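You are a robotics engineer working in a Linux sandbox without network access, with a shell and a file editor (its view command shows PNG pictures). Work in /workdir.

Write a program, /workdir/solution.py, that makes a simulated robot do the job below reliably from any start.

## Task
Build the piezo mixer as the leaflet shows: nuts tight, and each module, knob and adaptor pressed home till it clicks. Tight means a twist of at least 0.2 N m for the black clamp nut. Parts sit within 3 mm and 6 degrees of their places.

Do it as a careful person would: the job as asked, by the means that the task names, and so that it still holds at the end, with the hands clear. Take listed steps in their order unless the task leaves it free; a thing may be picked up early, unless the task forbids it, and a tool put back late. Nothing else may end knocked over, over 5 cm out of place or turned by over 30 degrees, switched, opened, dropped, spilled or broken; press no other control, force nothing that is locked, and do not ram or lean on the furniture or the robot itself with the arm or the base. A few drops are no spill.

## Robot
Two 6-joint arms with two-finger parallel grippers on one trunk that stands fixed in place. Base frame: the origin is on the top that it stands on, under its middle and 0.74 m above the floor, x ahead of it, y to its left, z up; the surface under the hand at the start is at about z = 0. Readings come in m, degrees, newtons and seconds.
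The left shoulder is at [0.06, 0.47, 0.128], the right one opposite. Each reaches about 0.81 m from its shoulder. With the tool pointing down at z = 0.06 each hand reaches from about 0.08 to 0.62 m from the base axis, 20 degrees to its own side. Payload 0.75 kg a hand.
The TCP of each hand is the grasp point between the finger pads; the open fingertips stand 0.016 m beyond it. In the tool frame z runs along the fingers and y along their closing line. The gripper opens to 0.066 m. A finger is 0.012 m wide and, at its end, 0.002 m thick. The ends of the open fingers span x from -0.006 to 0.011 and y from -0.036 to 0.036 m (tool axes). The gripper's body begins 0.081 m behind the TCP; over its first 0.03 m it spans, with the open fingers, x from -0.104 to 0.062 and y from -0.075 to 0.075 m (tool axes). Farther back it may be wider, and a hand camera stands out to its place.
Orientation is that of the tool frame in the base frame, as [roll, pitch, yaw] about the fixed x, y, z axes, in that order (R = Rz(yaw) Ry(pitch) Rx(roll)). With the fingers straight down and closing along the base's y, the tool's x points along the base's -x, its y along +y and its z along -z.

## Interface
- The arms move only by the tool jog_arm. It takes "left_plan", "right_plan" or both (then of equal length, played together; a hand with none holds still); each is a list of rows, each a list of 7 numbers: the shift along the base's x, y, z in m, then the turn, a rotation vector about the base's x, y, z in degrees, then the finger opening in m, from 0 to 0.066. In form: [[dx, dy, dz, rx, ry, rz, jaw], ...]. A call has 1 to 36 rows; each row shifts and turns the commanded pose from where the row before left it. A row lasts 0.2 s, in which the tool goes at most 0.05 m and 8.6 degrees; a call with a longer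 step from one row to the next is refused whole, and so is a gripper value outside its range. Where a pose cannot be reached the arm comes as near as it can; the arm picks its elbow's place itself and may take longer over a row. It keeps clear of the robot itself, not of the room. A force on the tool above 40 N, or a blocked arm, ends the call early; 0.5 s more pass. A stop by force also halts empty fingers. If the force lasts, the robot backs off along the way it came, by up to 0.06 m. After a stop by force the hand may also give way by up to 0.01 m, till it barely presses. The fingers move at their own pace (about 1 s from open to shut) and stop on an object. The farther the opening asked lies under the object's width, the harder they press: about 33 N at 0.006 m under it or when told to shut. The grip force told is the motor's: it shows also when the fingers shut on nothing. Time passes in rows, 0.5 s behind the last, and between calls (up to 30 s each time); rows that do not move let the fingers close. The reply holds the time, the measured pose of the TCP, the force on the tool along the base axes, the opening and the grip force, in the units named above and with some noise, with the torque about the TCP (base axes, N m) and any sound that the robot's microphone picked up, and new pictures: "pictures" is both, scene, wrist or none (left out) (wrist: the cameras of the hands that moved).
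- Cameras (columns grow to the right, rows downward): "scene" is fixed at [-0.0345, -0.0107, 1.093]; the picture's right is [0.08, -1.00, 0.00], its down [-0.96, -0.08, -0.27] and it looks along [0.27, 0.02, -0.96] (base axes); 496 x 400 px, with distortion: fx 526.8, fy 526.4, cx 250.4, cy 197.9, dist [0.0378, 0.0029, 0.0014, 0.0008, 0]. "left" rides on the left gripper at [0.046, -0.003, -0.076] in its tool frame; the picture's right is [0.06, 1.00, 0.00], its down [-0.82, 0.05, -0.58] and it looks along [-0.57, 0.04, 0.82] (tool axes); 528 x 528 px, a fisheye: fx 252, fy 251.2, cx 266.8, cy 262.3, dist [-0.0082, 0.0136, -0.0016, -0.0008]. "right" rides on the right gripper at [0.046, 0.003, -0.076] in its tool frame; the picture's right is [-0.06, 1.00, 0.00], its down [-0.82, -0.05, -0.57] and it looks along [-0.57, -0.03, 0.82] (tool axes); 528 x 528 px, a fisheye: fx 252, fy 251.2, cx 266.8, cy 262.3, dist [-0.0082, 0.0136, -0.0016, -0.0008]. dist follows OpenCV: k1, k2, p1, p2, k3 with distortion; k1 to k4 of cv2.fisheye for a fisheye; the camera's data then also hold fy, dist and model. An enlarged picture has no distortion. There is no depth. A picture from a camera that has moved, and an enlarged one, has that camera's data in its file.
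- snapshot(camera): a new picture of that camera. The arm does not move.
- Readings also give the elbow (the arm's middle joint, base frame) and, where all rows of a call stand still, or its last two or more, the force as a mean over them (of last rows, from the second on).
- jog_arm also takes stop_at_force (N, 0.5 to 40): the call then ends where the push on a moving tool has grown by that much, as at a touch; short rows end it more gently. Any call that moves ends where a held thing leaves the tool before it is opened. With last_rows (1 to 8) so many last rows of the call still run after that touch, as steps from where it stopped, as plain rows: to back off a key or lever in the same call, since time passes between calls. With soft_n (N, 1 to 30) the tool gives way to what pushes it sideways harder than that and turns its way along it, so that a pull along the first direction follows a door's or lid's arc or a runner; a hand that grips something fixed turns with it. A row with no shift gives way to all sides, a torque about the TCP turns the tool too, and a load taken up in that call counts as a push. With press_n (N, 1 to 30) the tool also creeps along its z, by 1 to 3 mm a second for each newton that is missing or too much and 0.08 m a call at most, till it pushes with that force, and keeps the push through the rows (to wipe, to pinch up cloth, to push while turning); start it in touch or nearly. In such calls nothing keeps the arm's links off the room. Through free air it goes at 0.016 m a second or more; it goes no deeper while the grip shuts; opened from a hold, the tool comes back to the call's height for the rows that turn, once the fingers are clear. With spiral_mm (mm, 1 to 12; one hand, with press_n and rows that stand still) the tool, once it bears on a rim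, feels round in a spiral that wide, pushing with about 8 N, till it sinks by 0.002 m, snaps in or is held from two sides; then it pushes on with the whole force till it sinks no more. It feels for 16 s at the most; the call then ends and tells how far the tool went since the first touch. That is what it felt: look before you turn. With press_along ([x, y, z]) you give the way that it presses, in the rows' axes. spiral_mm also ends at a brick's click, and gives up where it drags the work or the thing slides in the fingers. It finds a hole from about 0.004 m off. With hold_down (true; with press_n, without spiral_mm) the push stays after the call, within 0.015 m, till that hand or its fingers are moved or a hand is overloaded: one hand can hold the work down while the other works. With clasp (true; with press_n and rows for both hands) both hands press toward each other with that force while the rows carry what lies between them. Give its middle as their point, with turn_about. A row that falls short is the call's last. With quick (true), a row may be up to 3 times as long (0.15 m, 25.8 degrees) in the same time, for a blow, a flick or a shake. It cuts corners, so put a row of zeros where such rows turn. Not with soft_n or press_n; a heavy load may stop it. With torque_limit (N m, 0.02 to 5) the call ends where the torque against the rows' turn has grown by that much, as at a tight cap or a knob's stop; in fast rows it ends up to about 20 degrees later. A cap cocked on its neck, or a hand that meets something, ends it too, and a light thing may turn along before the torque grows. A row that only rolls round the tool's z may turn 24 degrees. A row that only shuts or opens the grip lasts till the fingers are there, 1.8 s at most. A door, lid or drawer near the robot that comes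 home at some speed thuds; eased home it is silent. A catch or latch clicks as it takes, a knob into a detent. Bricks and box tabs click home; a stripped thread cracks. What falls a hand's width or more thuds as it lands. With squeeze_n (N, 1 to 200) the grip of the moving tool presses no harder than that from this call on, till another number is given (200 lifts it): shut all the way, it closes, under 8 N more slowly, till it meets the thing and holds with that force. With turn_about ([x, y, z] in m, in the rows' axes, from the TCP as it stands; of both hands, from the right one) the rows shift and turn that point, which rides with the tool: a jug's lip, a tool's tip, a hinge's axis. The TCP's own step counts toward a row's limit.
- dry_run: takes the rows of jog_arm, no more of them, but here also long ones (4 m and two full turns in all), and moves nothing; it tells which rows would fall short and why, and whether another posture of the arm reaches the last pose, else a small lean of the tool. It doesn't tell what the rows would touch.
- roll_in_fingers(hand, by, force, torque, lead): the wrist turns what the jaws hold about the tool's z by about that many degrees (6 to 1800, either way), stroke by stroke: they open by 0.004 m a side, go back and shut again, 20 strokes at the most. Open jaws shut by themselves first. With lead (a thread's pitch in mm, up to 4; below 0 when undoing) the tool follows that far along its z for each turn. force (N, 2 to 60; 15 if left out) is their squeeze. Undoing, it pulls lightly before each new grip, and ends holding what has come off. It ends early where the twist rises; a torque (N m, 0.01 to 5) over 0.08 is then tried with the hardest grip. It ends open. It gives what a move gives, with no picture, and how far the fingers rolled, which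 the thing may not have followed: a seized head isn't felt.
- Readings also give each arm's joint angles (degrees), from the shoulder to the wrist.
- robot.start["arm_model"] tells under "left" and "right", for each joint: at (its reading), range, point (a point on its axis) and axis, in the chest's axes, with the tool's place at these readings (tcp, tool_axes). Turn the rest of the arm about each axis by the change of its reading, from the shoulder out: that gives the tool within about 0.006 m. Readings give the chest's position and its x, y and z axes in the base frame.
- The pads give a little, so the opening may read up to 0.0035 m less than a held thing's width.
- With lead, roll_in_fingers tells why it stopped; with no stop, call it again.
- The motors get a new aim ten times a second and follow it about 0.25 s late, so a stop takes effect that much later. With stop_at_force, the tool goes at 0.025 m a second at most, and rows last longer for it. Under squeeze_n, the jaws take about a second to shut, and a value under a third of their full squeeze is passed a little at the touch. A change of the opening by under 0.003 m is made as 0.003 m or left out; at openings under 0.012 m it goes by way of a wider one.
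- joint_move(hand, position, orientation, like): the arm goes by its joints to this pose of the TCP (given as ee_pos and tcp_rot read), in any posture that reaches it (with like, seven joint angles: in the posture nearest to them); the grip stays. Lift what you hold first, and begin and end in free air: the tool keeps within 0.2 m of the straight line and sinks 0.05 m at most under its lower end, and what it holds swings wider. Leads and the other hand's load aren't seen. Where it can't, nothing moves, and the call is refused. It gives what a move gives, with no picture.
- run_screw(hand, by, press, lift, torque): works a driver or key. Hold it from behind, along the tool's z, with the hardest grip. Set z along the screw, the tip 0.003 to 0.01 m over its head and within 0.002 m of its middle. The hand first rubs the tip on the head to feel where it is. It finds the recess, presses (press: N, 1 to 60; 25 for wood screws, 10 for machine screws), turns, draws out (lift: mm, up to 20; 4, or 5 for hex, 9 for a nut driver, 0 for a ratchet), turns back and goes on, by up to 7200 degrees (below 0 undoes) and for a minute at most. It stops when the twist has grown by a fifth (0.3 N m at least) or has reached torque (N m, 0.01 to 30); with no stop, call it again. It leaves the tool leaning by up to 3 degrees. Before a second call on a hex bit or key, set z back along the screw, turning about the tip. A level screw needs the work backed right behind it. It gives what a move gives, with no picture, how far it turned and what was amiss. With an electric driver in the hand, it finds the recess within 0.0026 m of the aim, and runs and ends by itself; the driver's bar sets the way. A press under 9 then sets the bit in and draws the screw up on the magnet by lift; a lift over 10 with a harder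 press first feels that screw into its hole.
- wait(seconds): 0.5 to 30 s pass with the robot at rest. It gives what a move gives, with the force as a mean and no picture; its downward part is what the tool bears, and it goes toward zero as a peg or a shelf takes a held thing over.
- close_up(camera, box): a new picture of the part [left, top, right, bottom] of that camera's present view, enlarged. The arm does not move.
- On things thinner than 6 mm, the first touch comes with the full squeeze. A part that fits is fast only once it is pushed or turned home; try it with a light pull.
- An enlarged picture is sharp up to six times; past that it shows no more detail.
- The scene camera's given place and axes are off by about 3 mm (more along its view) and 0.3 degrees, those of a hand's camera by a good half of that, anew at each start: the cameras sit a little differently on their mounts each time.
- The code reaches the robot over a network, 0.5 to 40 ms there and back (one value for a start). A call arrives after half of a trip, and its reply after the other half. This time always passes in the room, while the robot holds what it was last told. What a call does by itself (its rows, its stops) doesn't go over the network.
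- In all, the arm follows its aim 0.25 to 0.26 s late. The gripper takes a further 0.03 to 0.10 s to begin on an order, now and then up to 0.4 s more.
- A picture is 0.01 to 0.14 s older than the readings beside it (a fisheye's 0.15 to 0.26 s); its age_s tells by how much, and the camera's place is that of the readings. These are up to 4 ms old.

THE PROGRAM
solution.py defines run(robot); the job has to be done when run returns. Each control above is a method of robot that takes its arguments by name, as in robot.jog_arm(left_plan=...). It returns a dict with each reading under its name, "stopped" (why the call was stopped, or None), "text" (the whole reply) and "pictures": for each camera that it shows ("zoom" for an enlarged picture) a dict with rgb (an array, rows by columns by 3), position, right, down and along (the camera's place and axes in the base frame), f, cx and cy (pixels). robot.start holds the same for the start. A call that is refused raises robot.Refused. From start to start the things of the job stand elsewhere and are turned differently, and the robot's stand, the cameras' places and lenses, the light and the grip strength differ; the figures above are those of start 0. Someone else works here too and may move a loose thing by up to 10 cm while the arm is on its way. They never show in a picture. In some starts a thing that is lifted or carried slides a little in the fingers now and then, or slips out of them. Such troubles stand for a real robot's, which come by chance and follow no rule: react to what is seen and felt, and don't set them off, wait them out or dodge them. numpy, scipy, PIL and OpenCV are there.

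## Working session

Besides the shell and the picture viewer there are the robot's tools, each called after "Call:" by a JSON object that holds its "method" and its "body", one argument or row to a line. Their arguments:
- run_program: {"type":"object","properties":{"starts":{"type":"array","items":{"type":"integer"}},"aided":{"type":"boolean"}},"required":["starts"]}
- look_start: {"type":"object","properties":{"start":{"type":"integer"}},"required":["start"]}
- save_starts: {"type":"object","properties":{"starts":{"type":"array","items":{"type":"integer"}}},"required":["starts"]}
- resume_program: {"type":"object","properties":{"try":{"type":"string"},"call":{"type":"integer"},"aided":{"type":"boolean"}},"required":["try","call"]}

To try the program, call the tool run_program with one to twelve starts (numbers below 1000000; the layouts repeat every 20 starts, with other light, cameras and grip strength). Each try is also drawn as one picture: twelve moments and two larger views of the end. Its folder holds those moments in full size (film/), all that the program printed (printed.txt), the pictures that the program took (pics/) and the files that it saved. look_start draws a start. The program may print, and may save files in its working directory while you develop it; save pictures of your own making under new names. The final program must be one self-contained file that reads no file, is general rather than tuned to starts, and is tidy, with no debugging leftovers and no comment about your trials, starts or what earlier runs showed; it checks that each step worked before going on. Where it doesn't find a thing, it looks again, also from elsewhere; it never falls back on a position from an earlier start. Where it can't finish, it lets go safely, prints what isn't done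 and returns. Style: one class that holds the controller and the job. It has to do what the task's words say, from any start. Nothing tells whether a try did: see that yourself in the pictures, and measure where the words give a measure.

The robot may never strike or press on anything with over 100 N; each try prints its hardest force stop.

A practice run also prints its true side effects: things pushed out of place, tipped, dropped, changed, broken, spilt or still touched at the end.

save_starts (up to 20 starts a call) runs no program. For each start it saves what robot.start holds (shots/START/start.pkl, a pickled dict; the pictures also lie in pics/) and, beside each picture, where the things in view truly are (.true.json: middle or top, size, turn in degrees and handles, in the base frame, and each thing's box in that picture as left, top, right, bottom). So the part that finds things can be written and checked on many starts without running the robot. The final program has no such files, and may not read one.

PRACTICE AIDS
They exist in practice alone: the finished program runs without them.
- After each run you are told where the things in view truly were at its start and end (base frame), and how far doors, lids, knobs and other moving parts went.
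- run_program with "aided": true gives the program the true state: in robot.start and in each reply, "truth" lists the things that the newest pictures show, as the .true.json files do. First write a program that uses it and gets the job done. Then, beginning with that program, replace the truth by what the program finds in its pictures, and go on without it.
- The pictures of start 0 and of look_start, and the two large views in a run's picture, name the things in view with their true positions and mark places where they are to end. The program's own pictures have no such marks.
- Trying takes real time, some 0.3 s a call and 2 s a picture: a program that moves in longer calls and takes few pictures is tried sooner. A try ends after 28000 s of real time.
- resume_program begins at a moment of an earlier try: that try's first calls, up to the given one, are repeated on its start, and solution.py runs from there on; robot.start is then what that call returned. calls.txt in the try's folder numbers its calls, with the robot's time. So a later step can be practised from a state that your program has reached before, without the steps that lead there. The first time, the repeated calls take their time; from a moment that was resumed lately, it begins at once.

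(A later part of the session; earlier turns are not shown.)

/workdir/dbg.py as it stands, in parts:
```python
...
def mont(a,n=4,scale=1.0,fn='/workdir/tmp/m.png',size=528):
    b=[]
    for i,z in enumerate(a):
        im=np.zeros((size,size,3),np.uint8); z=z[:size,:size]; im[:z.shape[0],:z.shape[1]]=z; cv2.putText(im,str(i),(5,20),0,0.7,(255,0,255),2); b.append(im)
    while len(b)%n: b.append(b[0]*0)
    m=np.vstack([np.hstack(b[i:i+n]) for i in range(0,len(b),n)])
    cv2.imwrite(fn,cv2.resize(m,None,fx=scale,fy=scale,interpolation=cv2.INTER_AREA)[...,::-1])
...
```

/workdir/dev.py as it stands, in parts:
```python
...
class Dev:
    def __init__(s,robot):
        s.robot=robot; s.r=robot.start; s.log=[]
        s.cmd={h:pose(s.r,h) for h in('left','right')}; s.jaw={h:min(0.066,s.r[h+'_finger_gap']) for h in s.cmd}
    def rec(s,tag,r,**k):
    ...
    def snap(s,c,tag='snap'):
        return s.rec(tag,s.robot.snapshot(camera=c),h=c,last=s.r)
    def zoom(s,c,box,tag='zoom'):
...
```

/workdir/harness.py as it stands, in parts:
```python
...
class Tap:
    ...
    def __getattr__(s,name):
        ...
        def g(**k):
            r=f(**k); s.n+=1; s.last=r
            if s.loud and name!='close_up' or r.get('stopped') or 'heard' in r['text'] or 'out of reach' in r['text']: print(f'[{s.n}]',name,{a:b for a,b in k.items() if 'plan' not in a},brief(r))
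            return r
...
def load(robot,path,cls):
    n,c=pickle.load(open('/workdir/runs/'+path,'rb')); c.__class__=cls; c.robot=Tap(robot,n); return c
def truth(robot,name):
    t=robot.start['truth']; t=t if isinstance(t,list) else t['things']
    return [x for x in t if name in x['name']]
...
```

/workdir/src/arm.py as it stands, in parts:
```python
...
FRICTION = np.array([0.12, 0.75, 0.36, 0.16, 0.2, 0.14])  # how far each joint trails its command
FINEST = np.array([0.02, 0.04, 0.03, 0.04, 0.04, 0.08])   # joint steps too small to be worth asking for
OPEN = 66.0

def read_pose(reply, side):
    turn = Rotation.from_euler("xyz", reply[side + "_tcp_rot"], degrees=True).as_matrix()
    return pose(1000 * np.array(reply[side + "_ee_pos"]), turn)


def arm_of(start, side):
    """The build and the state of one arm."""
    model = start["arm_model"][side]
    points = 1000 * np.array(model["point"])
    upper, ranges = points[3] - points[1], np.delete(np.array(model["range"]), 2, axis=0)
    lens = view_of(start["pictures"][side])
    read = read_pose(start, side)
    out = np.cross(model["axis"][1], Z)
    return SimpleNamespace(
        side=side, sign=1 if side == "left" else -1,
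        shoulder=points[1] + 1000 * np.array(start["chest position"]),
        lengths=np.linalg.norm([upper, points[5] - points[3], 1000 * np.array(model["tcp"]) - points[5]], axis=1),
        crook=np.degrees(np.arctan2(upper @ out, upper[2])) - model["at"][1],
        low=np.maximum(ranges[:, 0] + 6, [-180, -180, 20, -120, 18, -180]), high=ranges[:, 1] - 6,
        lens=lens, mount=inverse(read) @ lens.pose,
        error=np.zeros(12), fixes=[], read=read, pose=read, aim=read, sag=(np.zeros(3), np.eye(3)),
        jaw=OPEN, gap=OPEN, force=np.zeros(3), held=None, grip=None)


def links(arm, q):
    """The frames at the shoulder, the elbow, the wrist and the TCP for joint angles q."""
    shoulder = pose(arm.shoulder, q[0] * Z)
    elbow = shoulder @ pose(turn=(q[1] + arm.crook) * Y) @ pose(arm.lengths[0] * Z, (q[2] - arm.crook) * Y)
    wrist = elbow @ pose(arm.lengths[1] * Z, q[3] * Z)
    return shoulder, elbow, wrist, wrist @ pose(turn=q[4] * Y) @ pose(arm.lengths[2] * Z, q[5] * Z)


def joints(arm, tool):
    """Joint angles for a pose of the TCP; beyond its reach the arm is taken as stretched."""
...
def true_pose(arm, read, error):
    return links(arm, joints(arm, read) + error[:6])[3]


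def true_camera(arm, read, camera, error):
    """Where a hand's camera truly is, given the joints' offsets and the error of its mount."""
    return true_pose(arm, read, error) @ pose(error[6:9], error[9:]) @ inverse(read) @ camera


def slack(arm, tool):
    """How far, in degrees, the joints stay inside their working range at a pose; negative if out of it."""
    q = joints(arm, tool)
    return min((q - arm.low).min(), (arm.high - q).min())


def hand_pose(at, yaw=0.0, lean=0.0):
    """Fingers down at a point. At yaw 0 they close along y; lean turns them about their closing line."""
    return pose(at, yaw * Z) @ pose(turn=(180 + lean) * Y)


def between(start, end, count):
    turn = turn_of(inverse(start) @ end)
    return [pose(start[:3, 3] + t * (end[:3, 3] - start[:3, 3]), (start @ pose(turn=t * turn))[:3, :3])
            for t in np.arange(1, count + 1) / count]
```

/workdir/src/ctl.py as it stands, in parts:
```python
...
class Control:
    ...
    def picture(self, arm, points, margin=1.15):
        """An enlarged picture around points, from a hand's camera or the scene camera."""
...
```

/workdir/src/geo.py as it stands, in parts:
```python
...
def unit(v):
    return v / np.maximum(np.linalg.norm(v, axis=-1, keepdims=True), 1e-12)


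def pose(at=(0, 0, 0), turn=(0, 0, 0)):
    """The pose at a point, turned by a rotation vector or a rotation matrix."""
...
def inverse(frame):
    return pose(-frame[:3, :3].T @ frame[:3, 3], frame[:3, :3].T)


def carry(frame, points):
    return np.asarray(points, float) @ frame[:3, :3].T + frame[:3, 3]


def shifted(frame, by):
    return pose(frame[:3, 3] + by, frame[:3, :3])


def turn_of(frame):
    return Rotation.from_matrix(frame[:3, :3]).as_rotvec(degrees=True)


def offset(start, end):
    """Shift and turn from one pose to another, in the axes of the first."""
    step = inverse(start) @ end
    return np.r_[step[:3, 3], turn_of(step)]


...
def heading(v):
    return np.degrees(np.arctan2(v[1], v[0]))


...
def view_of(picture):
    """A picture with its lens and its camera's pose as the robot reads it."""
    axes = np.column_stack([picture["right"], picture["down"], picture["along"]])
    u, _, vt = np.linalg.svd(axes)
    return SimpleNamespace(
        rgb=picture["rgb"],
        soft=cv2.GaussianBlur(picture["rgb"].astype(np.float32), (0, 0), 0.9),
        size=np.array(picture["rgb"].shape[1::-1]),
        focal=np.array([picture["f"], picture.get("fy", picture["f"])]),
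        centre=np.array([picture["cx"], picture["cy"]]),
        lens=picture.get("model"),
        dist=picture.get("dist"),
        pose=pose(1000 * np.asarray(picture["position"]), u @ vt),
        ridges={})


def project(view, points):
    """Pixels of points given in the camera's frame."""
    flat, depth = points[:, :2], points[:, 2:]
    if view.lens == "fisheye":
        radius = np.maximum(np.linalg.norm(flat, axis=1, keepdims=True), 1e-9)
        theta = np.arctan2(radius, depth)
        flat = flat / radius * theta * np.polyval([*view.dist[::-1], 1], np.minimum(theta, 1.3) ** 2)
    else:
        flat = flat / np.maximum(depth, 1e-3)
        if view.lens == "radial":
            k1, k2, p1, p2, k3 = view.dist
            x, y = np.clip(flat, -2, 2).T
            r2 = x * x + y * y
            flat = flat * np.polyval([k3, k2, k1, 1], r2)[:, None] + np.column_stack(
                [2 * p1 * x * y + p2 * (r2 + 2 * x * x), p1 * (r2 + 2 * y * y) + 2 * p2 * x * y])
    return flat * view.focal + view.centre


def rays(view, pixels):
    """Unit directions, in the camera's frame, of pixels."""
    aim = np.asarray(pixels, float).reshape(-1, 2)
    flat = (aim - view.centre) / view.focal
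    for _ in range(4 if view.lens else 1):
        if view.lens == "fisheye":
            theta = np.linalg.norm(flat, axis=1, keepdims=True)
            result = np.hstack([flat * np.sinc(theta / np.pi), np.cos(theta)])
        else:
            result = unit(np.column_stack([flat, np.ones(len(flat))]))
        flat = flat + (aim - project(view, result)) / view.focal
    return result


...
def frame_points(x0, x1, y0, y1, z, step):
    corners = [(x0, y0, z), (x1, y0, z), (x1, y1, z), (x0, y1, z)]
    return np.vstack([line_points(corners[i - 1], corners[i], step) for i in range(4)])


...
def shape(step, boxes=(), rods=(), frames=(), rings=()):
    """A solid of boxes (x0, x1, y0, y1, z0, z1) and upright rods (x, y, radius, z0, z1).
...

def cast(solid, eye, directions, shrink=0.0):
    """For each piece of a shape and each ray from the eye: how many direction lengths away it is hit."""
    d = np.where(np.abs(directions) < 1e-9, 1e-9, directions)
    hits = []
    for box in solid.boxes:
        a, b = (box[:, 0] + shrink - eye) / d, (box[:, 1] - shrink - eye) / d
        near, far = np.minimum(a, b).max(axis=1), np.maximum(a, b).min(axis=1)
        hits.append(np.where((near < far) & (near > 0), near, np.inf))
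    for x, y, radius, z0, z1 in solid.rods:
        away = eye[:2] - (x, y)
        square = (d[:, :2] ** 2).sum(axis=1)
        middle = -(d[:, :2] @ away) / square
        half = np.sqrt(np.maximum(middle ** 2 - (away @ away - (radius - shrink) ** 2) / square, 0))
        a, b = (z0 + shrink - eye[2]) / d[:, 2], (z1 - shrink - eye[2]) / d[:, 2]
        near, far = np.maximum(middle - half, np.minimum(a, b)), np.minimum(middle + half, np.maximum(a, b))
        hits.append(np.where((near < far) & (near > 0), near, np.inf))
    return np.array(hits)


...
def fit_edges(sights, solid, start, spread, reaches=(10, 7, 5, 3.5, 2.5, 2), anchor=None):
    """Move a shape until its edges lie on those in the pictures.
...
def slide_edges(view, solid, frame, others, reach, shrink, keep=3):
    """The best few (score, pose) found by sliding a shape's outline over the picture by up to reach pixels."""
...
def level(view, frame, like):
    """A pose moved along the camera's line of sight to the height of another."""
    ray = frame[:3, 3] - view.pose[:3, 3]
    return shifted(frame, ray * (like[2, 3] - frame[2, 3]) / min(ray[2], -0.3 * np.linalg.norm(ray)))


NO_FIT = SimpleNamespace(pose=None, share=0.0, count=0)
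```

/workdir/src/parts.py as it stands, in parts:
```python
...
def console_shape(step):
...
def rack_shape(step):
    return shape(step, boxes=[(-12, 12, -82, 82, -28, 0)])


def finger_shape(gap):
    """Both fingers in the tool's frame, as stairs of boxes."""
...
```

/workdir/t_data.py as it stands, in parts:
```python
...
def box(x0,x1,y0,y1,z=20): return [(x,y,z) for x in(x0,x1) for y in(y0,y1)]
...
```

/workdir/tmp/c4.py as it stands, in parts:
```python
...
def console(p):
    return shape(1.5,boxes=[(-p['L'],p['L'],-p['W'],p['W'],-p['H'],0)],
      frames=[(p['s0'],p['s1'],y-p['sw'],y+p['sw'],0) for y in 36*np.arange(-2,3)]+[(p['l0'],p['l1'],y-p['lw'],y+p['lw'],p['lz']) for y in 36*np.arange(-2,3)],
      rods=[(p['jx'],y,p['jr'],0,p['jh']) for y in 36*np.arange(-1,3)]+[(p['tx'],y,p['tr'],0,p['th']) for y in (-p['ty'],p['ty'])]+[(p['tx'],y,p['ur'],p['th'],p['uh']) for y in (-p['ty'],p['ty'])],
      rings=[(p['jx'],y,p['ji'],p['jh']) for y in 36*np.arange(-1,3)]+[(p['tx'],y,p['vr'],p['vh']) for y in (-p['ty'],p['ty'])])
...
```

View /workdir/tmp/m.png

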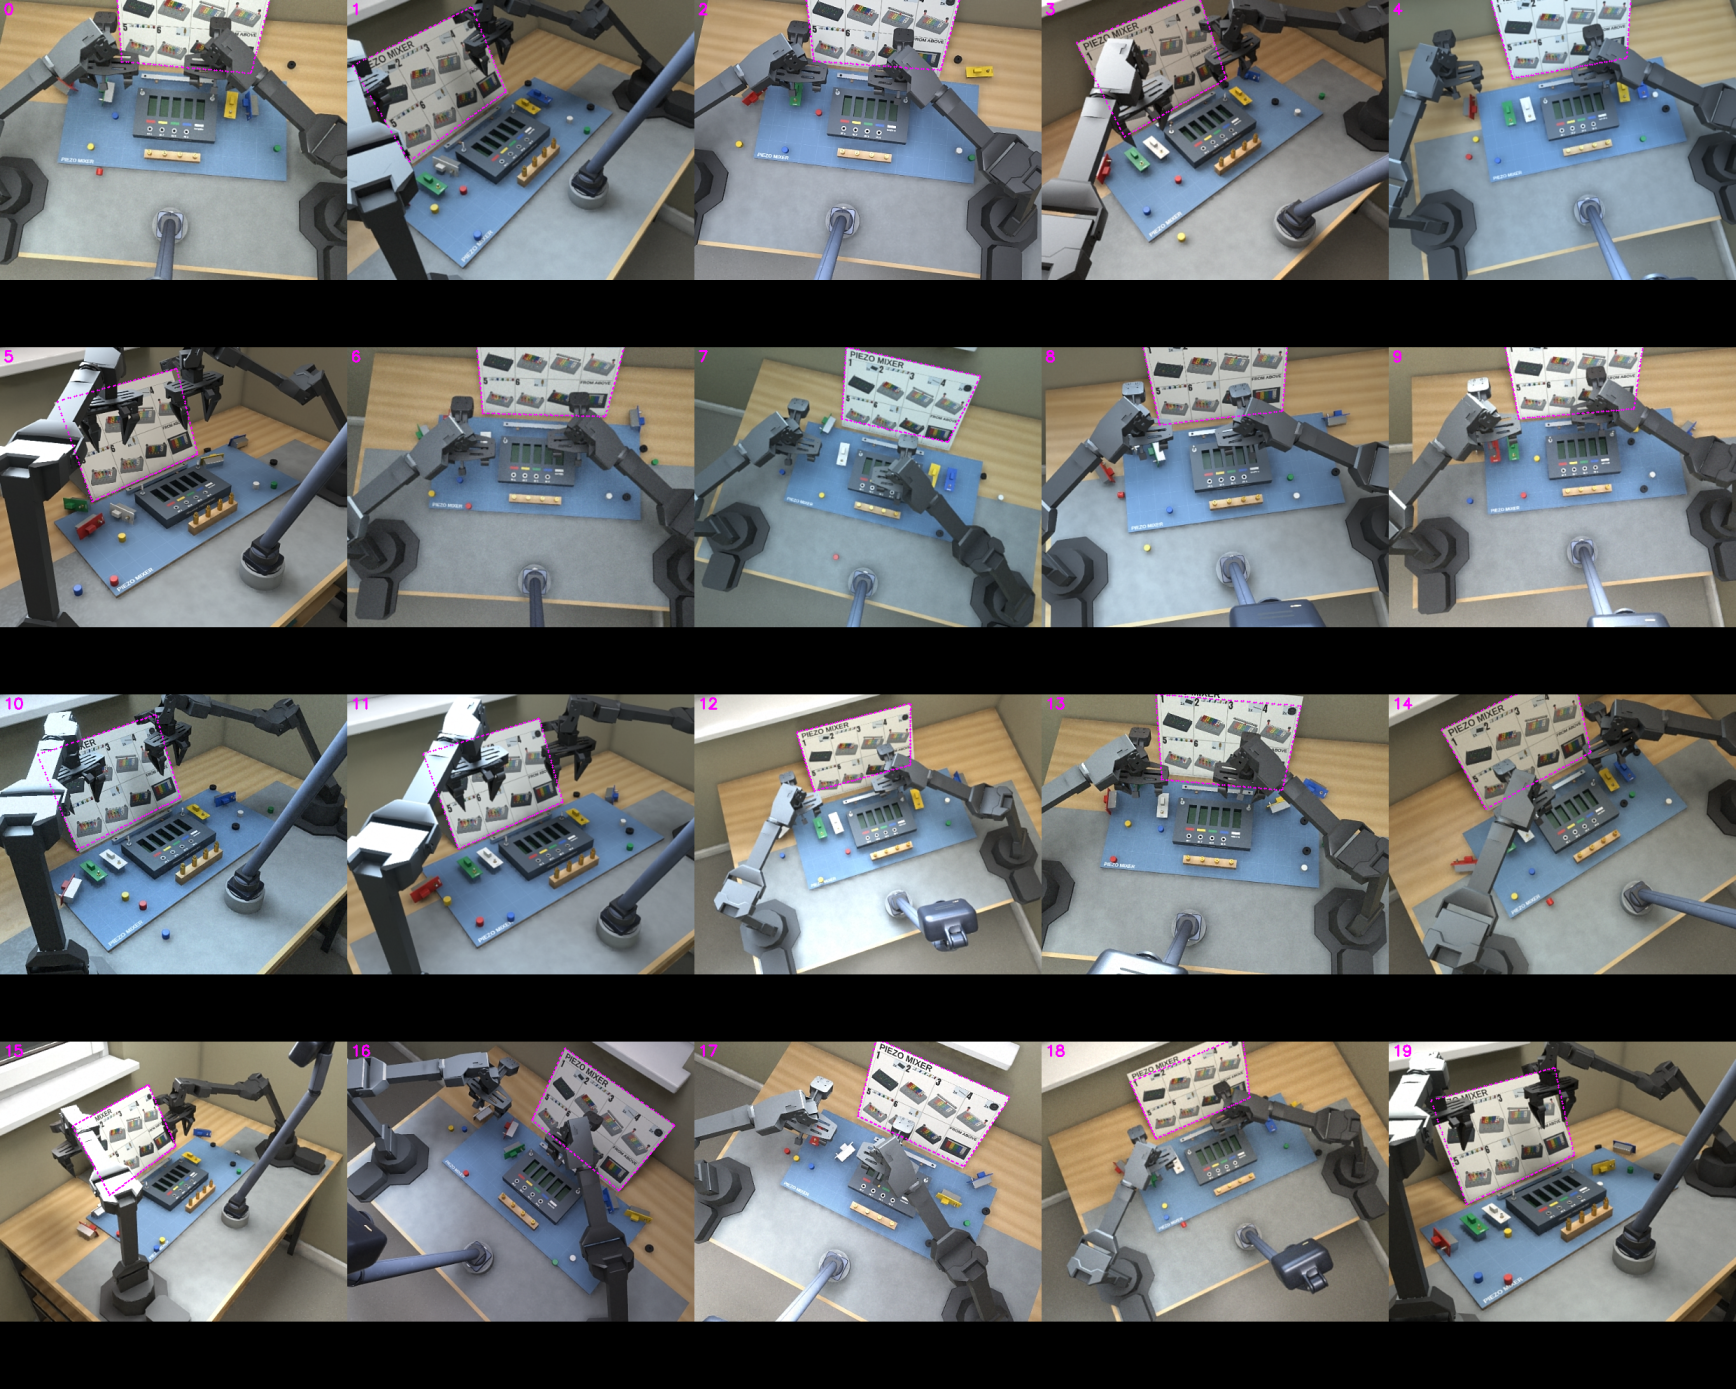

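```bash
cd /workdir
mkdir -p old && cp -r src old/src0 && python - <<'E'
import re
g=open('src/geo.py').read()
g=g.replace('''    if view.lens == "fisheye":
        radius =''','''    if view.dist:
        radius =''')
a=g.index('        if view.lens == "radial":'); b=g.index('    return flat * view.focal')
g=g[:a]+g[b:]
g=g.replace('''        lens=picture.get("model"),
        dist=picture.get("dist"),''','''        dist=list(picture["dist"]) if picture.get("model") == "fisheye" else None,''')
g=g.replace('''    for _ in range(4 if view.lens else 1):
        if view.lens == "fisheye":
            theta = np.linalg.norm(flat, axis=1, keepdims=True)
            result = np.hstack([flat * np.sinc(theta / np.pi), np.cos(theta)])
        else:
            result = unit(np.column_stack([flat, np.ones(len(flat))]))
        flat''','''    if not view.dist:
        return unit(np.column_stack([flat, np.ones(len(flat))]))
    for _ in range(4):
        theta = np.linalg.norm(flat, axis=1, keepdims=True)
        result = np.hstack([flat * np.sinc(theta / np.pi), np.cos(theta)])
        flat''')
g=g.replace('''    if view.lens == "fisheye":
        inside''','''    if view.dist:
        inside''')
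g=g.replace('''def cast(solid,''','''def distance(solid, points):
    """How far each point, given in a shape's frame, lies outside it; negative inside."""
    beyond = [np.abs(points - box.mean(axis=1)) - (box[:, 1] - box[:, 0]) / 2 for box in solid.boxes]
    beyond += [np.column_stack([np.hypot(points[:, 0] - x, points[:, 1] - y) - radius,
                                np.abs(points[:, 2] - (z0 + z1) / 2) - (z1 - z0) / 2])
               for x, y, radius, z0, z1 in solid.rods]
    return np.min([np.linalg.norm(np.maximum(b, 0), axis=1) + np.minimum(b.max(axis=1), 0) for b in beyond], axis=0)


def clearance(balls, things, enough=30.0):
    """The least gap between balls (x, y, z, radius) and the (shape, pose) pairs or the table."""
    least = min(enough, (balls[:, 2] - balls[:, 3]).min())
    for solid, frame in things:
        points = (balls[:, :3] - frame[:3, 3]) @ frame[:3, :3]
        near = np.maximum(solid.low - points, points - solid.high).max(axis=1) - balls[:, 3] < max(least, 0)
        if near.any():
            least = min(least, (distance(solid, points[near]) - balls[near, 3]).min())
    return least


def cast(solid,''')
open('src/geo.py','w').write(g)
E
grep -n "lens" src/geo.py; python - <<'E'
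import pickle,sys
sys.path.insert(0,'/workdir/src')
from arm import *
np.set_printoptions(precision=1,suppress=True,linewidth=200)
st=pickle.load(open('/workdir/shots/0/start.pkl','rb'))
print({k:v for k,v in st['pictures']['left'].items() if k!='rgb'})
A=arm_of(st,'left'); print(A.low,A.high,A.lengths,A.crook,st['arm_model']['left']['range'])
for r in (100,130,160,200,250,300): print(r,[round(slack(A,hand_pose((60+r,470,25),0,l))) for l in (-45,-30,-15,0,15,30,45)], joints(A,hand_pose((60+r,470,25))))
for r in (400,450,500,550): print(r,[round(slack(A,hand_pose((60+r,470,25),0,l))) for l in (-45,-30,-15,0,15,30,45)])
print(hand_pose((0,0,0),0,30))
E
```

```text
65:    """A picture with its lens and its camera's pose as the robot reads it."""
{'position': array([0.3, 0.2, 0.3]), 'right': array([-0.1,  1. ,  0. ]), 'down': array([0.8, 0. , 0.6]), 'along': array([ 0.6,  0. , -0.8]), 'f': 252.0, 'cx': 266.8, 'cy': 262.3, 'fy': 251.2, 'dist': array([-0.,  0., -0., -0.]), 'model': 'fisheye', 'age_s': 0.224}
[-169.  -98.   20. -120.   18. -169.] [169.  64. 172. 169. 120. 169.] [305.9 300.  199.7] 11.224705697799909 [[-175.0, 175.0], [-104.0, 70.0], [0.0, 0.0], [2.0, 178.0], [-175.0, 175.0], [-105.0, 126.0], [-175.0, 175.0]]
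100 [-11, -6, 0, 7, 15, 22, 28] [  0.1 -39.6 164.7  -0.   55.    0.1]
130 [-12, -5, 3, 12, 20, 28, 35] [  0.  -30.4 160.2  -0.   50.2   0. ]
160 [-11, -2, 8, 17, 25, 34, 39] [  0.  -22.7 155.3  -0.   47.4   0. ]
200 [-60, -4, 13, 24, 33, 42, 35] [  0.  -14.1 148.2  -0.   45.9   0. ]
250 [-60, -9, 11, 28, 43, 43, 30] [  0.   -5.  138.7  -0.   46.3   0. ]
300 [-60, -10, 12, 30, 47, 39, 24] [  0.    3.2 128.5  -0.   48.3   0. ]
400 [-60, -5, 17, 38, 37, 26, 8]
450 [-60, -1, 22, 37, 28, 16, -7]
500 [-60, 3, 27, 29, 17, -4, -18]
550 [-16, 9, 28, 18, -9, -9, -18]
[[-0.9  0.  -0.5  0. ]
 [ 0.   1.   0.   0. ]
 [ 0.5  0.  -0.9  0. ]
 [ 0.   0.   0.   1. ]]
```

View /workdir/shots/0/pics/000_left.png

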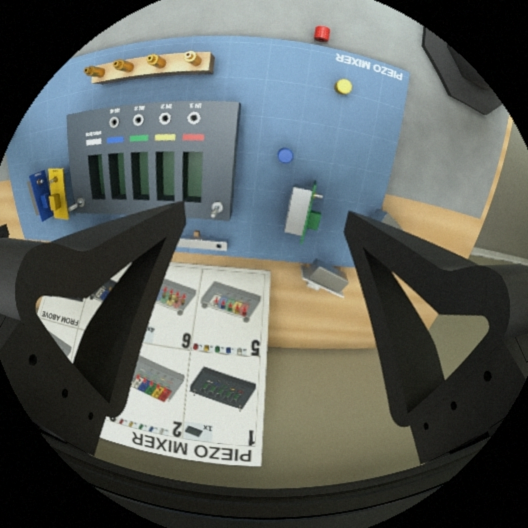

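```bash
cd /workdir && python - <<'E'
p=open('src/parts.py').read()
p+='''

def hand_balls(gap):
    """The hand's surface as balls in the tool's frame; they swell with the distance from the fingertips."""
    corners = lambda x0, x1, y0, y1, z: [(x, y, z) for x in (x0, x1) for y in (y0, y1)]
    slices = []
    for back in (0, 3, 6, 9, 13, 17, 22, 28, 35, 43, 52, 62, 74, 88):
        wide, thick = 5.3 + 0.3 * back, min(2 + 0.33 * back, 21)
        slices += [(2.5 - wide, 2.5 + wide, side * gap / 2, side * (gap / 2 + thick), 16 - back) for side in (-1, 1)]
    for *sides, z0, z1 in ((-32, 32, -75, 75, -110, -75), (32, 62, -22, 22, -115, -70),
                           (-106, -32, -25, 25, -140, -92), (-45, 45, -45, 45, -240, -110)):
        slices += [(*sides, z) for z in np.linspace(z0, z1, 2 + (z1 - z0) // 25)]
    points = np.vstack([np.vstack([corners(*s), frame_points(*s, 3.5 + (16 - s[4]) / 9)[:, :3]]) for s in slices])
    return np.column_stack([points, np.clip(0.07 * (6 - points[:, 2]), 0, 10)])


MAT_TOP, CONSOLE_TOP = 9.0, 44.5
CONSOLE, ROUGH_CONSOLE = console_shape(2), console_shape(6)
RACK = rack_shape(3)
MAT = shape(10, boxes=[(-160, 160, -340, 340, -MAT_TOP, 0)])
LEAFLET = shape(8, boxes=[(0, 3, -210, 210, 0, 297)])
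POLE = shape(50, rods=[(0, 0, 50, 0, 90), (0, 0, 25, 90, 800)])
ARM_BASE = shape(50, rods=[(0, 0, 100, 0, 20), (0, 0, 70, 20, 130)])
'''
p=p.replace("def hand_balls","@functools.lru_cache\ndef hand_balls")
open('src/parts.py','w').write(p)
g=open('src/geo.py').read()
if 'import functools' not in g: g='import functools\n'+g
open('src/geo.py','w').write(g)
E
cat > src/ctl.py <<'E'
from arm import *
from parts import *
#--
class Setback(Exception):
    """A step did not work out; the job goes on from what is then seen."""


class Control:
    def __init__(self, robot):
        self.robot = robot
        self.arms = {side: arm_of(robot.start, side) for side in ("left", "right")}
        self.console = self.mat = self.leaflet = self.rack = None
        self.parts = []

    # ------------------------------------------------------------ what stands where

    def things(self, *but):
        """Shape and pose of all that is known to stand on the table."""
        fixtures = [(CONSOLE, self.console), (RACK, self.rack), (MAT, self.mat), (LEAFLET, self.leaflet), (POLE, pose()),
                    *((ARM_BASE, pose(arm.shoulder * (1, 1, 0))) for arm in self.arms.values())]
        loose = [(part.kind.shape, part.pose) for part in self.parts if not any(part is other for other in but)]
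        return [(solid, frame) for solid, frame in fixtures + loose if frame is not None]

    def room(self, arm, tool, things, jaw=None):
        """How much room the hand, its load and the forearm have at a pose."""
        hand = hand_balls(round(jaw or (arm.gap if arm.held else arm.jaw)))
        _, elbow, wrist, _ = links(arm, joints(arm, tool))
        balls = [np.column_stack([carry(tool, hand[:, :3]), hand[:, 3]]),
                 np.column_stack([np.linspace(wrist[:3, 3], elbow[:3, 3], 8), np.full(8, 50)])]
        if arm.held:
            points = carry(tool @ arm.grip, arm.held.kind.rough.edges[:, :3])
            balls.append(np.column_stack([points, np.zeros(len(points))]))
        return clearance(np.vstack(balls), things)

    # ------------------------------------------------------------ moving

    def call(self, control, **arguments):
        reply = getattr(self.robot, control)(**arguments)
        for side, arm in self.arms.items():
            if side + "_ee_pos" in reply:
                arm.read = read_pose(reply, side)
                arm.pose = true_pose(arm, arm.read, arm.error)
                arm.gap = 1000 * reply[side + "_finger_gap"]
                arm.force = np.array(reply[side + "_force"])
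        return reply

    def command_for(self, arm, q):
        """The command under which the soft arm rests at given true joint angles."""
        read = links(arm, q - arm.error[:6])[3]
        return pose(read[:3, 3] + arm.sag[0], read[:3, :3] @ arm.sag[1])

    def send(self, arm, aims, **options):
        """Run the commanded pose through a list of poses, one row each."""
        for first in range(0, len(aims), 36):
            rows = []
            for aim in aims[first:first + 36]:
                turn = turn_of(aim @ inverse(arm.aim))
                rows.append([*((aim[:3, 3] - arm.aim[:3, 3]) / 1000).tolist(), *turn.tolist(), arm.jaw / 1000])
                arm.aim = aim
            reply = self.call("jog_arm", **{arm.side + "_plan": rows}, **options)
            if reply["stopped"] or "out of reach" in reply["text"] or "press_n" in options:
                arm.aim = self.command_for(arm, joints(arm, arm.pose))
                break
        return reply

    def follow(self, arm, path, hold=1, learn=True, **options):
        """Lead the joints along a path, making up for their friction."""
        path = np.vstack([joints(arm, arm.pose), path])
        steps = np.diff(path, axis=0)
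        leads = FRICTION * np.clip(steps * len(steps) / FINEST, -1, 1) ** 3
        wanted = [path[0] + leads[0], *(path[1:] + leads), *[path[-1] + leads[-1]] * hold, path[-1]]
        reply = self.send(arm, [self.command_for(arm, q) for q in wanted], **options)
        if learn:
            arm.sag = arm.aim[:3, 3] - arm.read[:3, 3], arm.read[:3, :3].T @ arm.aim[:3, :3]
        return reply

    def glide(self, arm, goal, pace=12.0, **options):
        """Move straight to a pose."""
        way = offset(arm.pose, goal)
        count = int(max(np.linalg.norm(way[:3]) / pace, np.linalg.norm(way[3:]) / 5)) + 1
        return self.follow(arm, [joints(arm, p) for p in between(arm.pose, goal, count)], **options)

    def settle(self, arm, goal, within=(0.7, 0.7, 1.5), tries=5):
        for _ in range(tries):
            miss = offset(goal, arm.pose)
            if np.all(np.abs(miss[:3]) < within) and np.abs(miss[3:]).max() < 0.7:
                return True
            self.glide(arm, goal)
        return False

    def route(self, arm, goal):
        """A joint path to a pose that keeps clear of everything, rising and drawing in as far as it has to."""
        things = self.things(arm.held)
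        ends = [arm.pose, goal]
        tight = [min(self.room(arm, end, things) - 3, 20) for end in ends]
        for rise, draw in ((0, 0), (40, 0), (40, 25), (90, 0), (90, 50), (60, 120), (140, 100), (100, 220), (200, 200)):
            bends = [shifted(end, rise * Z - unit((end[:3, 3] - arm.shoulder) * (1, 1, 0))
                             * np.clip(np.hypot(*(end[:2, 3] - arm.shoulder[:2])) - 260, 0, draw)) for end in ends]
            if rise and min(slack(arm, bend) for bend in bends) < -3:
                continue
            stops = [joints(arm, stop) for stop in (ends[0], *bends, ends[1])]
            path = np.vstack([np.linspace(a, b, 1 + int(np.ceil(np.abs(b - a) @ STRIDE)))[1:]
                              for a, b in zip(stops, stops[1:])])
            tools = [links(arm, q)[3] for q in path]
            if all(self.room(arm, tool, things) >= min(20, *(
                    least + 0.15 * np.linalg.norm(tool[:3, 3] - end[:3, 3]) for least, end in zip(tight, ends)))
                   for tool in tools):
                return path
        raise Setback(f"the {arm.side} hand has no free way")

    def travel(self, arm, goal):
        """Take a hand through free air to a pose, after parking the other one."""
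        for other in self.arms.values():
            if other is not arm and not other.parked:
                self.park(other)
        arm.parked = False
        self.follow(arm, self.route(arm, goal))

    def park(self, arm):
        self.follow(arm, self.route(arm, hand_pose(arm.shoulder + (220, -60 * arm.sign, 110), -15 * arm.sign)))
        arm.parked = True

    def set_jaw(self, arm, opening, **options):
        arm.jaw = float(np.clip(opening, 0, OPEN))
        return self.send(arm, [arm.aim], **options)

    # ------------------------------------------------------------ pictures

    def picture(self, arm, points=None, margin=1.15):
        """A picture from a hand's camera: all of it, or enlarged around some points."""
        if points is None:
            view = view_of(self.call("snapshot", camera=arm.side)["pictures"][arm.side])
        else:
            size = arm.lens.size
            pixels = project(arm.lens, carry(inverse(arm.pose @ arm.mount), points))
            low, high = np.clip([pixels.min(axis=0), pixels.max(axis=0)], 0, size)
            half = size / 2 * np.clip((margin * (high - low) / size).max(), 1 / 6, 0.6)
            middle = np.clip((low + high) / 2, half, size - half)
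            box = np.round(np.r_[middle - half, middle + half]).astype(int).tolist()
            view = view_of(self.call("close_up", camera=arm.side, box=box)["pictures"]["zoom"])
        view.given = view.pose
        view.pose = true_camera(arm, arm.read, view.given, arm.error)
        view.others = [(finger_shape(arm.gap), arm.pose)]
        return view

    def view_point(self, arm, target, yaw, lean, away):
        """The hand's pose from which its camera sees a point well above the fingertips."""
        tool = hand_pose((0, 0, 0), yaw, lean)
        camera = tool @ arm.mount
        return shifted(tool, target - away * unit(camera[:3, 2] - 0.4 * camera[:3, 1]) - camera[:3, 3])

    def search(self, view, solid, guesses, reach, spread, others=(), keep=6):
        """Slide a shape over a picture from each guess, by up to reach mm, and fit it at the best places."""
        back = inverse(view.pose)
        others = [*view.others, *others]
        pixels = reach * view.focal[0] / np.linalg.norm((back @ guesses[0])[:3, 3])
        shrink = max(1, round(pixels / 16))
        found = [(score, view.pose @ frame, guess) for guess in guesses for score, frame in slide_edges(
            view, solid, back @ guess, [(s, back @ f) for s, f in others], pixels, shrink)]
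        found.sort(key=lambda item: -item[0])
        reaches = np.geomspace(2 + 3 * shrink, 2, 7)
        fits = [fit_edges([(view, view.pose, others)], solid, level(view, frame, guess), spread, reaches, guess)
                for _, frame, guess in found[:keep]]
        return max(fits, key=lambda fit: fit.count * fit.share, default=NO_FIT)

    def solve_arms(self):
        """The joint offsets and the console's pose that explain best where the cameras saw the console."""
        arms = list(self.arms.values())
        sigma = np.r_[np.tile([1, 1, 1, 3, 2, 3, 1.7, 1.7, 1.7, 0.2, 0.2, 0.2], 2), 50, 50, 0.3, 0.05, 0.05, 10]
        guess = pose((*self.console[:2, 3], CONSOLE_TOP), heading(self.console[:3, 0]) * Z)

        def residuals(x):
            console = guess @ pose(x[24:27], x[27:])
            misses = [offset(true_camera(arm, read, read, x[12 * i:12 * i + 12]), console @ tool)
                      / np.repeat([0.4, 0.13], 3) for i, arm in enumerate(arms) for read, tool in arm.fixes]
            return np.concatenate([x / sigma, *(miss / (1 + miss @ miss / 40) ** 0.25 for miss in misses)])

        x = least_squares(residuals, np.r_[arms[0].error, arms[1].error, np.zeros(6)], x_scale=sigma, max_nfev=10).x
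        self.console = guess @ pose(x[24:27], x[27:])
        for i, arm in enumerate(arms):
            arm.error = x[12 * i:12 * i + 12]
            arm.pose = true_pose(arm, arm.read, arm.error)

    def find_console(self, arm):
        """Look for the console all over the middle of the table."""
        for x, y in ((320, 50), (260, 120), (380, 120)):
            self.travel(arm, self.view_point(arm, np.array([x, y * arm.sign, CONSOLE_TOP]), 0, 10, 310))
            guesses = [pose((x + dx, dy, CONSOLE_TOP), yaw * Z)
                       for dx in (0, -70, 70) for dy in (0, -80, 80) for yaw in range(-30, 31, 5)]
            fit = self.search(self.picture(arm), ROUGH_CONSOLE, guesses, 45, [60, 60, 15, 5, 5, 6], keep=10)
            if fit.share > 0.7:
                return fit.pose
        raise Setback("the console is not to be seen")

    def calibrate(self, arm):
        """Learn where a hand truly is by looking at the console from several sides."""
        self.console = self.find_console(arm)
        for yaw, lean, y, away in ((0, 10, 30, 260), (-110, -10, 40, 200), (-20, 30, 60, 200), (80, 10, 50, 190),
                                   (150, 25, 70, 190), (-30, -12, 0, 190), (-70, 15, 80, 170), (30, 0, 90, 170)):
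            target = carry(self.console, (-10, y * arm.sign, 0))
            tool = self.view_point(arm, target, yaw * arm.sign, lean, away)
            if arm.fixes and (len(arm.fixes) >= 6 or slack(arm, tool) < 2 or self.room(arm, tool, self.things()) < 25):
                continue
            self.travel(arm, tool)
            view = self.picture(arm, target + [(x, y, 0) for x in (-65, 70) for y in (-80, 80)], 1.0)
            fit = self.search(view, CONSOLE, [self.console @ pose(turn=turn * Z) for turn in (0, -2, 2)], 16,
                              [20] * 3 + [8] * 3)
            self.log('cal', view, fit)
            if fit.share > 0.7:
                arm.fixes.append((arm.read, inverse(fit.pose) @ view.pose @ inverse(view.given) @ arm.read))
                self.solve_arms()
                self.mat = self.console @ pose((-10, 0, MAT_TOP - CONSOLE_TOP))
                self.leaflet = self.mat @ pose((172, 0, -MAT_TOP), 25 * Y)
        if len(arm.fixes) < 4:
            raise Setback(f"the {arm.side} camera did not see the console well enough")

    def log(self, *a): pass
E
python - <<'E'
a=open('/workdir/src/arm.py').read()
a=a.replace("OPEN = 66.0","STRIDE = np.array([2, 2, 1.5, 1, 1, 1]) / 6.5              # rows of a call for each degree of a joint\nOPEN = 66.0")
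a=a.replace("held=None, grip=None)","held=None, grip=None, parked=False)")
open('/workdir/src/arm.py','w').write(a)
E
cat > t_data.py <<'E'
import sys; sys.path.insert(0,'/workdir')
from harness import *
from ctl import *
import time
class D(Control):
    sh=[]
    def log(s,tag,v,f): s.sh.append(round(float(f.share),2))
def run(robot):
    c=D(Tap(robot)); L,R=c.arms.values(); log=[]; T=truth(robot,''); rng=np.random.default_rng(0)
    def keep(tag,v,arm): v.soft=None; v.ridges={}; log.append(dict(tag=tag,view=v,side=arm.side,read=arm.read))
    for arm in (L,R): c.calibrate(arm)
    print(c.sh,c.console[:3,3],turn_of(c.console),round(time.process_time()),[len(a.fixes) for a in (L,R)])
    for arm in (R,L):
        for x,y in ((150,280),(430,290),(330,0)):
            c.travel(arm,c.view_point(arm,np.array([x,y*arm.sign,10]),-(15 if y else 30)*arm.sign,8 if y else 0,330 if y else 290)); keep('snap',c.picture(arm),arm)
            for t in T:
                p=1000*np.array(t['centre'])
                if y and 'adaptor' not in t['name'] and 'bar' not in t['name'] and p[1]*arm.sign>0 and abs(p[0]-x)<170:
                    r=70 if 'module' in t['name'] else 35
                    keep(t['name'],c.picture(arm,p+rng.normal(size=3)*(1,1,0)*r/8+np.vstack([np.eye(3),-np.eye(3)])*r,1.0),arm)
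    for a in(L,R): a.lens.soft=None
    pickle.dump(dict(log=log,console=c.console,arms=c.arms,truth=T),open('log.pkl','wb'))
E
cp t_data.py solution.py
```

```text
(no output)
```

Call:
{"method": "run_program", "body": {
  "starts": [22,47],
  "aided": true
}}

```text
start 22: the program ran to its end; ended at 226 s after 71 calls; force stops 0; side effects: none; picture: runs/020_start22/film.png
truly, at the start (base frame, m): locking bar middle [0.448, -0.04, 0.021], turned -90.0 degrees; red module middle [0.356, 0.331, 0.02], turned 72.0 degrees; yellow module middle [0.512, -0.373, 0.023], turned 9.0 degrees; green module middle [0.37, 0.195, 0.032], turned -88.0 degrees; blue module middle [0.42, -0.217, 0.025], turned 35.0 degrees; white module middle [0.463, 0.266, 0.025], turned 118.0 degrees; red gain knob middle [0.319, 0.119, 0.018], turned -34.0 degrees; yellow gain knob middle [0.192, 0.349, 0.009], turned -40.0 degrees; green gain knob middle [0.232, -0.366, 0.018], turned -14.0 degrees; blue gain knob middle [0.189, 0.204, 0.018], turned -179.0 degrees; white master knob middle [0.249, -0.326, 0.018], turned 80.0 degrees; gold jack adaptor middle [0.199, 0.026, 0.041], turned -88.0 degrees; gold jack adaptor middle [0.199, -0.018, 0.041], turned -89.0 degrees; gold jack adaptor middle [0.199, -0.062, 0.041], turned -91.0 degrees; gold jack adaptor middle [0.199, -0.106, 0.041], turned -91.0 degrees; black clamp nut middle [0.555, -0.305, 0.007], turned -86.0 degrees
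truly, at the end (base frame, m): locking bar middle [0.448, -0.04, 0.021], turned -90.0 degrees; red module middle [0.356, 0.331, 0.02], turned 72.0 degrees; yellow module middle [0.512, -0.373, 0.023], turned 9.0 degrees; green module middle [0.37, 0.195, 0.032], turned -88.0 degrees; blue module middle [0.42, -0.217, 0.025], turned 35.0 degrees; white module middle [0.463, 0.266, 0.025], turned 118.0 degrees; red gain knob middle [0.319, 0.119, 0.018], turned -34.0 degrees; yellow gain knob middle [0.192, 0.349, 0.009], turned -40.0 degrees; green gain knob middle [0.232, -0.366, 0.018], turned -14.0 degrees; blue gain knob middle [0.189, 0.204, 0.018], turned -179.0 degrees; white master knob middle [0.249, -0.326, 0.018], turned 80.0 degrees; gold jack adaptor middle [0.199, 0.026, 0.041], turned -88.0 degrees; gold jack adaptor middle [0.199, -0.018, 0.041], turned -89.0 degrees; gold jack adaptor middle [0.199, -0.062, 0.041], turned -91.0 degrees; gold jack adaptor middle [0.199, -0.106, 0.041], turned -91.0 degrees; black clamp nut middle [0.555, -0.305, 0.007], turned -86.0 degrees
[0.88, 0.87, 0.87, 0.9, 0.87, 0.92, 0.88, 0.87, 0.88, 0.91, 0.84, 0.9] [323.44 -41.27  44.57] [-0.01 -0.06 -0.36] 7 [6, 6]

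start 47: the program ran to its end; ended at 217 s after 71 calls; force stops 0; side effects: none; picture: runs/020_start47/film.png
truly, at the start (base frame, m): locking bar middle [0.498, 0.01, 0.021], turned -90.0 degrees; red module middle [0.47, 0.401, 0.016], turned 98.0 degrees; yellow module middle [0.421, -0.155, 0.032], turned -94.0 degrees; green module middle [0.523, 0.271, 0.025], turned -103.0 degrees; blue module middle [0.421, -0.22, 0.032], turned -90.0 degrees; white module middle [0.42, 0.18, 0.032], turned -86.0 degrees; red gain knob middle [0.058, 0.112, 0.009], turned -84.0 degrees; yellow gain knob middle [0.256, 0.217, 0.018], turned 136.0 degrees; green gain knob middle [0.328, -0.145, 0.018], turned -71.0 degrees; blue gain knob middle [0.307, 0.385, 0.009], turned -22.0 degrees; white master knob middle [0.404, -0.411, 0.009], turned -154.0 degrees; gold jack adaptor middle [0.249, 0.076, 0.041], turned -88.0 degrees; gold jack adaptor middle [0.249, 0.032, 0.041], turned -89.0 degrees; gold jack adaptor middle [0.249, -0.012, 0.041], turned -91.0 degrees; gold jack adaptor middle [0.249, -0.056, 0.041], turned -91.0 degrees; black clamp nut middle [0.468, -0.338, 0.011], turned -82.0 degrees
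truly, at the end (base frame, m): locking bar middle [0.498, 0.01, 0.021], turned -90.0 degrees; red module middle [0.47, 0.401, 0.016], turned 98.0 degrees; yellow module middle [0.421, -0.155, 0.032], turned -94.0 degrees; green module middle [0.523, 0.271, 0.025], turned -103.0 degrees; blue module middle [0.421, -0.22, 0.032], turned -90.0 degrees; white module middle [0.42, 0.18, 0.032], turned -86.0 degrees; red gain knob middle [0.058, 0.112, 0.009], turned -84.0 degrees; yellow gain knob middle [0.256, 0.217, 0.018], turned 136.0 degrees; green gain knob middle [0.328, -0.145, 0.018], turned -71.0 degrees; blue gain knob middle [0.307, 0.385, 0.009], turned -22.0 degrees; white master knob middle [0.404, -0.411, 0.009], turned -154.0 degrees; gold jack adaptor middle [0.249, 0.076, 0.041], turned -88.0 degrees; gold jack adaptor middle [0.249, 0.032, 0.041], turned -89.0 degrees; gold jack adaptor middle [0.249, -0.012, 0.041], turned -91.0 degrees; gold jack adaptor middle [0.249, -0.056, 0.041], turned -91.0 degrees; black clamp nut middle [0.468, -0.338, 0.011], turned -82.0 degrees
[0.87, 0.86, 0.86, 0.88, 0.91, 0.9, 0.87, 0.89, 0.87, 0.89, 0.93, 0.87] [374.95   9.75  44.53] [ 0.01 -0.   -0.28] 7 [6, 6]
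[46] jog_arm {} stops so far: 1 | stopped in row 36 (right hand): the arm was blocked; the commanded pose is now the measured one
[48] jog_arm {} right hand out of reach, approached as far as the arm can: row 1 (row 1: joint 3, 5 at its end (1 is at the shoulder); short by 0.005 m and 1.0 degrees) | stops so far: 1
[55] jog_arm {} right hand out of reach, approached as far as the arm can: row 1 (row 1: joint 3, 5 at its end (1 is at the shoulder); short by 0.008 m and 1.0 degrees) | stops so far: 1
[57] jog_arm {} right hand out of reach, approached as far as the arm can: row 1 (row 1: joint 3, 5 at its end (1 is at the shoulder); short by 0.005 m and 1.0 degrees) | stops so far: 1
[70] jog_arm {} left hand out of reach, approached as far as the arm can: row 28 (row 28: the arm would meet the other arm; short by 0.008 m and 0.0 degrees) | stops so far: 1
```

```bash
cd /workdir && sed -n 40,60p runs/020_start47/calls.txt | cut -c1-220; tail -3 runs/020_start47/calls.txt | cut -c1-250; cat > tmp/v1.py <<'E'
import sys; sys.path.insert(0,'/workdir')
from dbg import *
d=pickle.load(open(glob.glob(f'/workdir/runs/{sys.argv[1]}*/log.pkl')[-1],'rb'))
mont([l['view'].rgb for l in d['log']][:20],n=5,scale=0.65)
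E
python tmp/v1.py 020_start22
```

```text
40 168.2 s jog_arm
41 172.5 s jog_arm
42 172.5 s close_up
43 180.8 s jog_arm
44 182.9 s jog_arm
45 182.9 s close_up
46 191.7 s jog_arm
47 191.7 s snapshot
48 192.4 s jog_arm
49 192.5 s snapshot
50 192.5 s close_up
51 192.5 s close_up
52 192.5 s close_up
53 192.6 s close_up
54 192.6 s close_up
55 193.3 s jog_arm
56 193.3 s snapshot
57 194.1 s jog_arm
58 200.1 s jog_arm
59 200.1 s snapshot
60 200.1 s close_up
69 210.4 s close_up
70 216.6 s jog_arm
71 216.6 s snapshot
```

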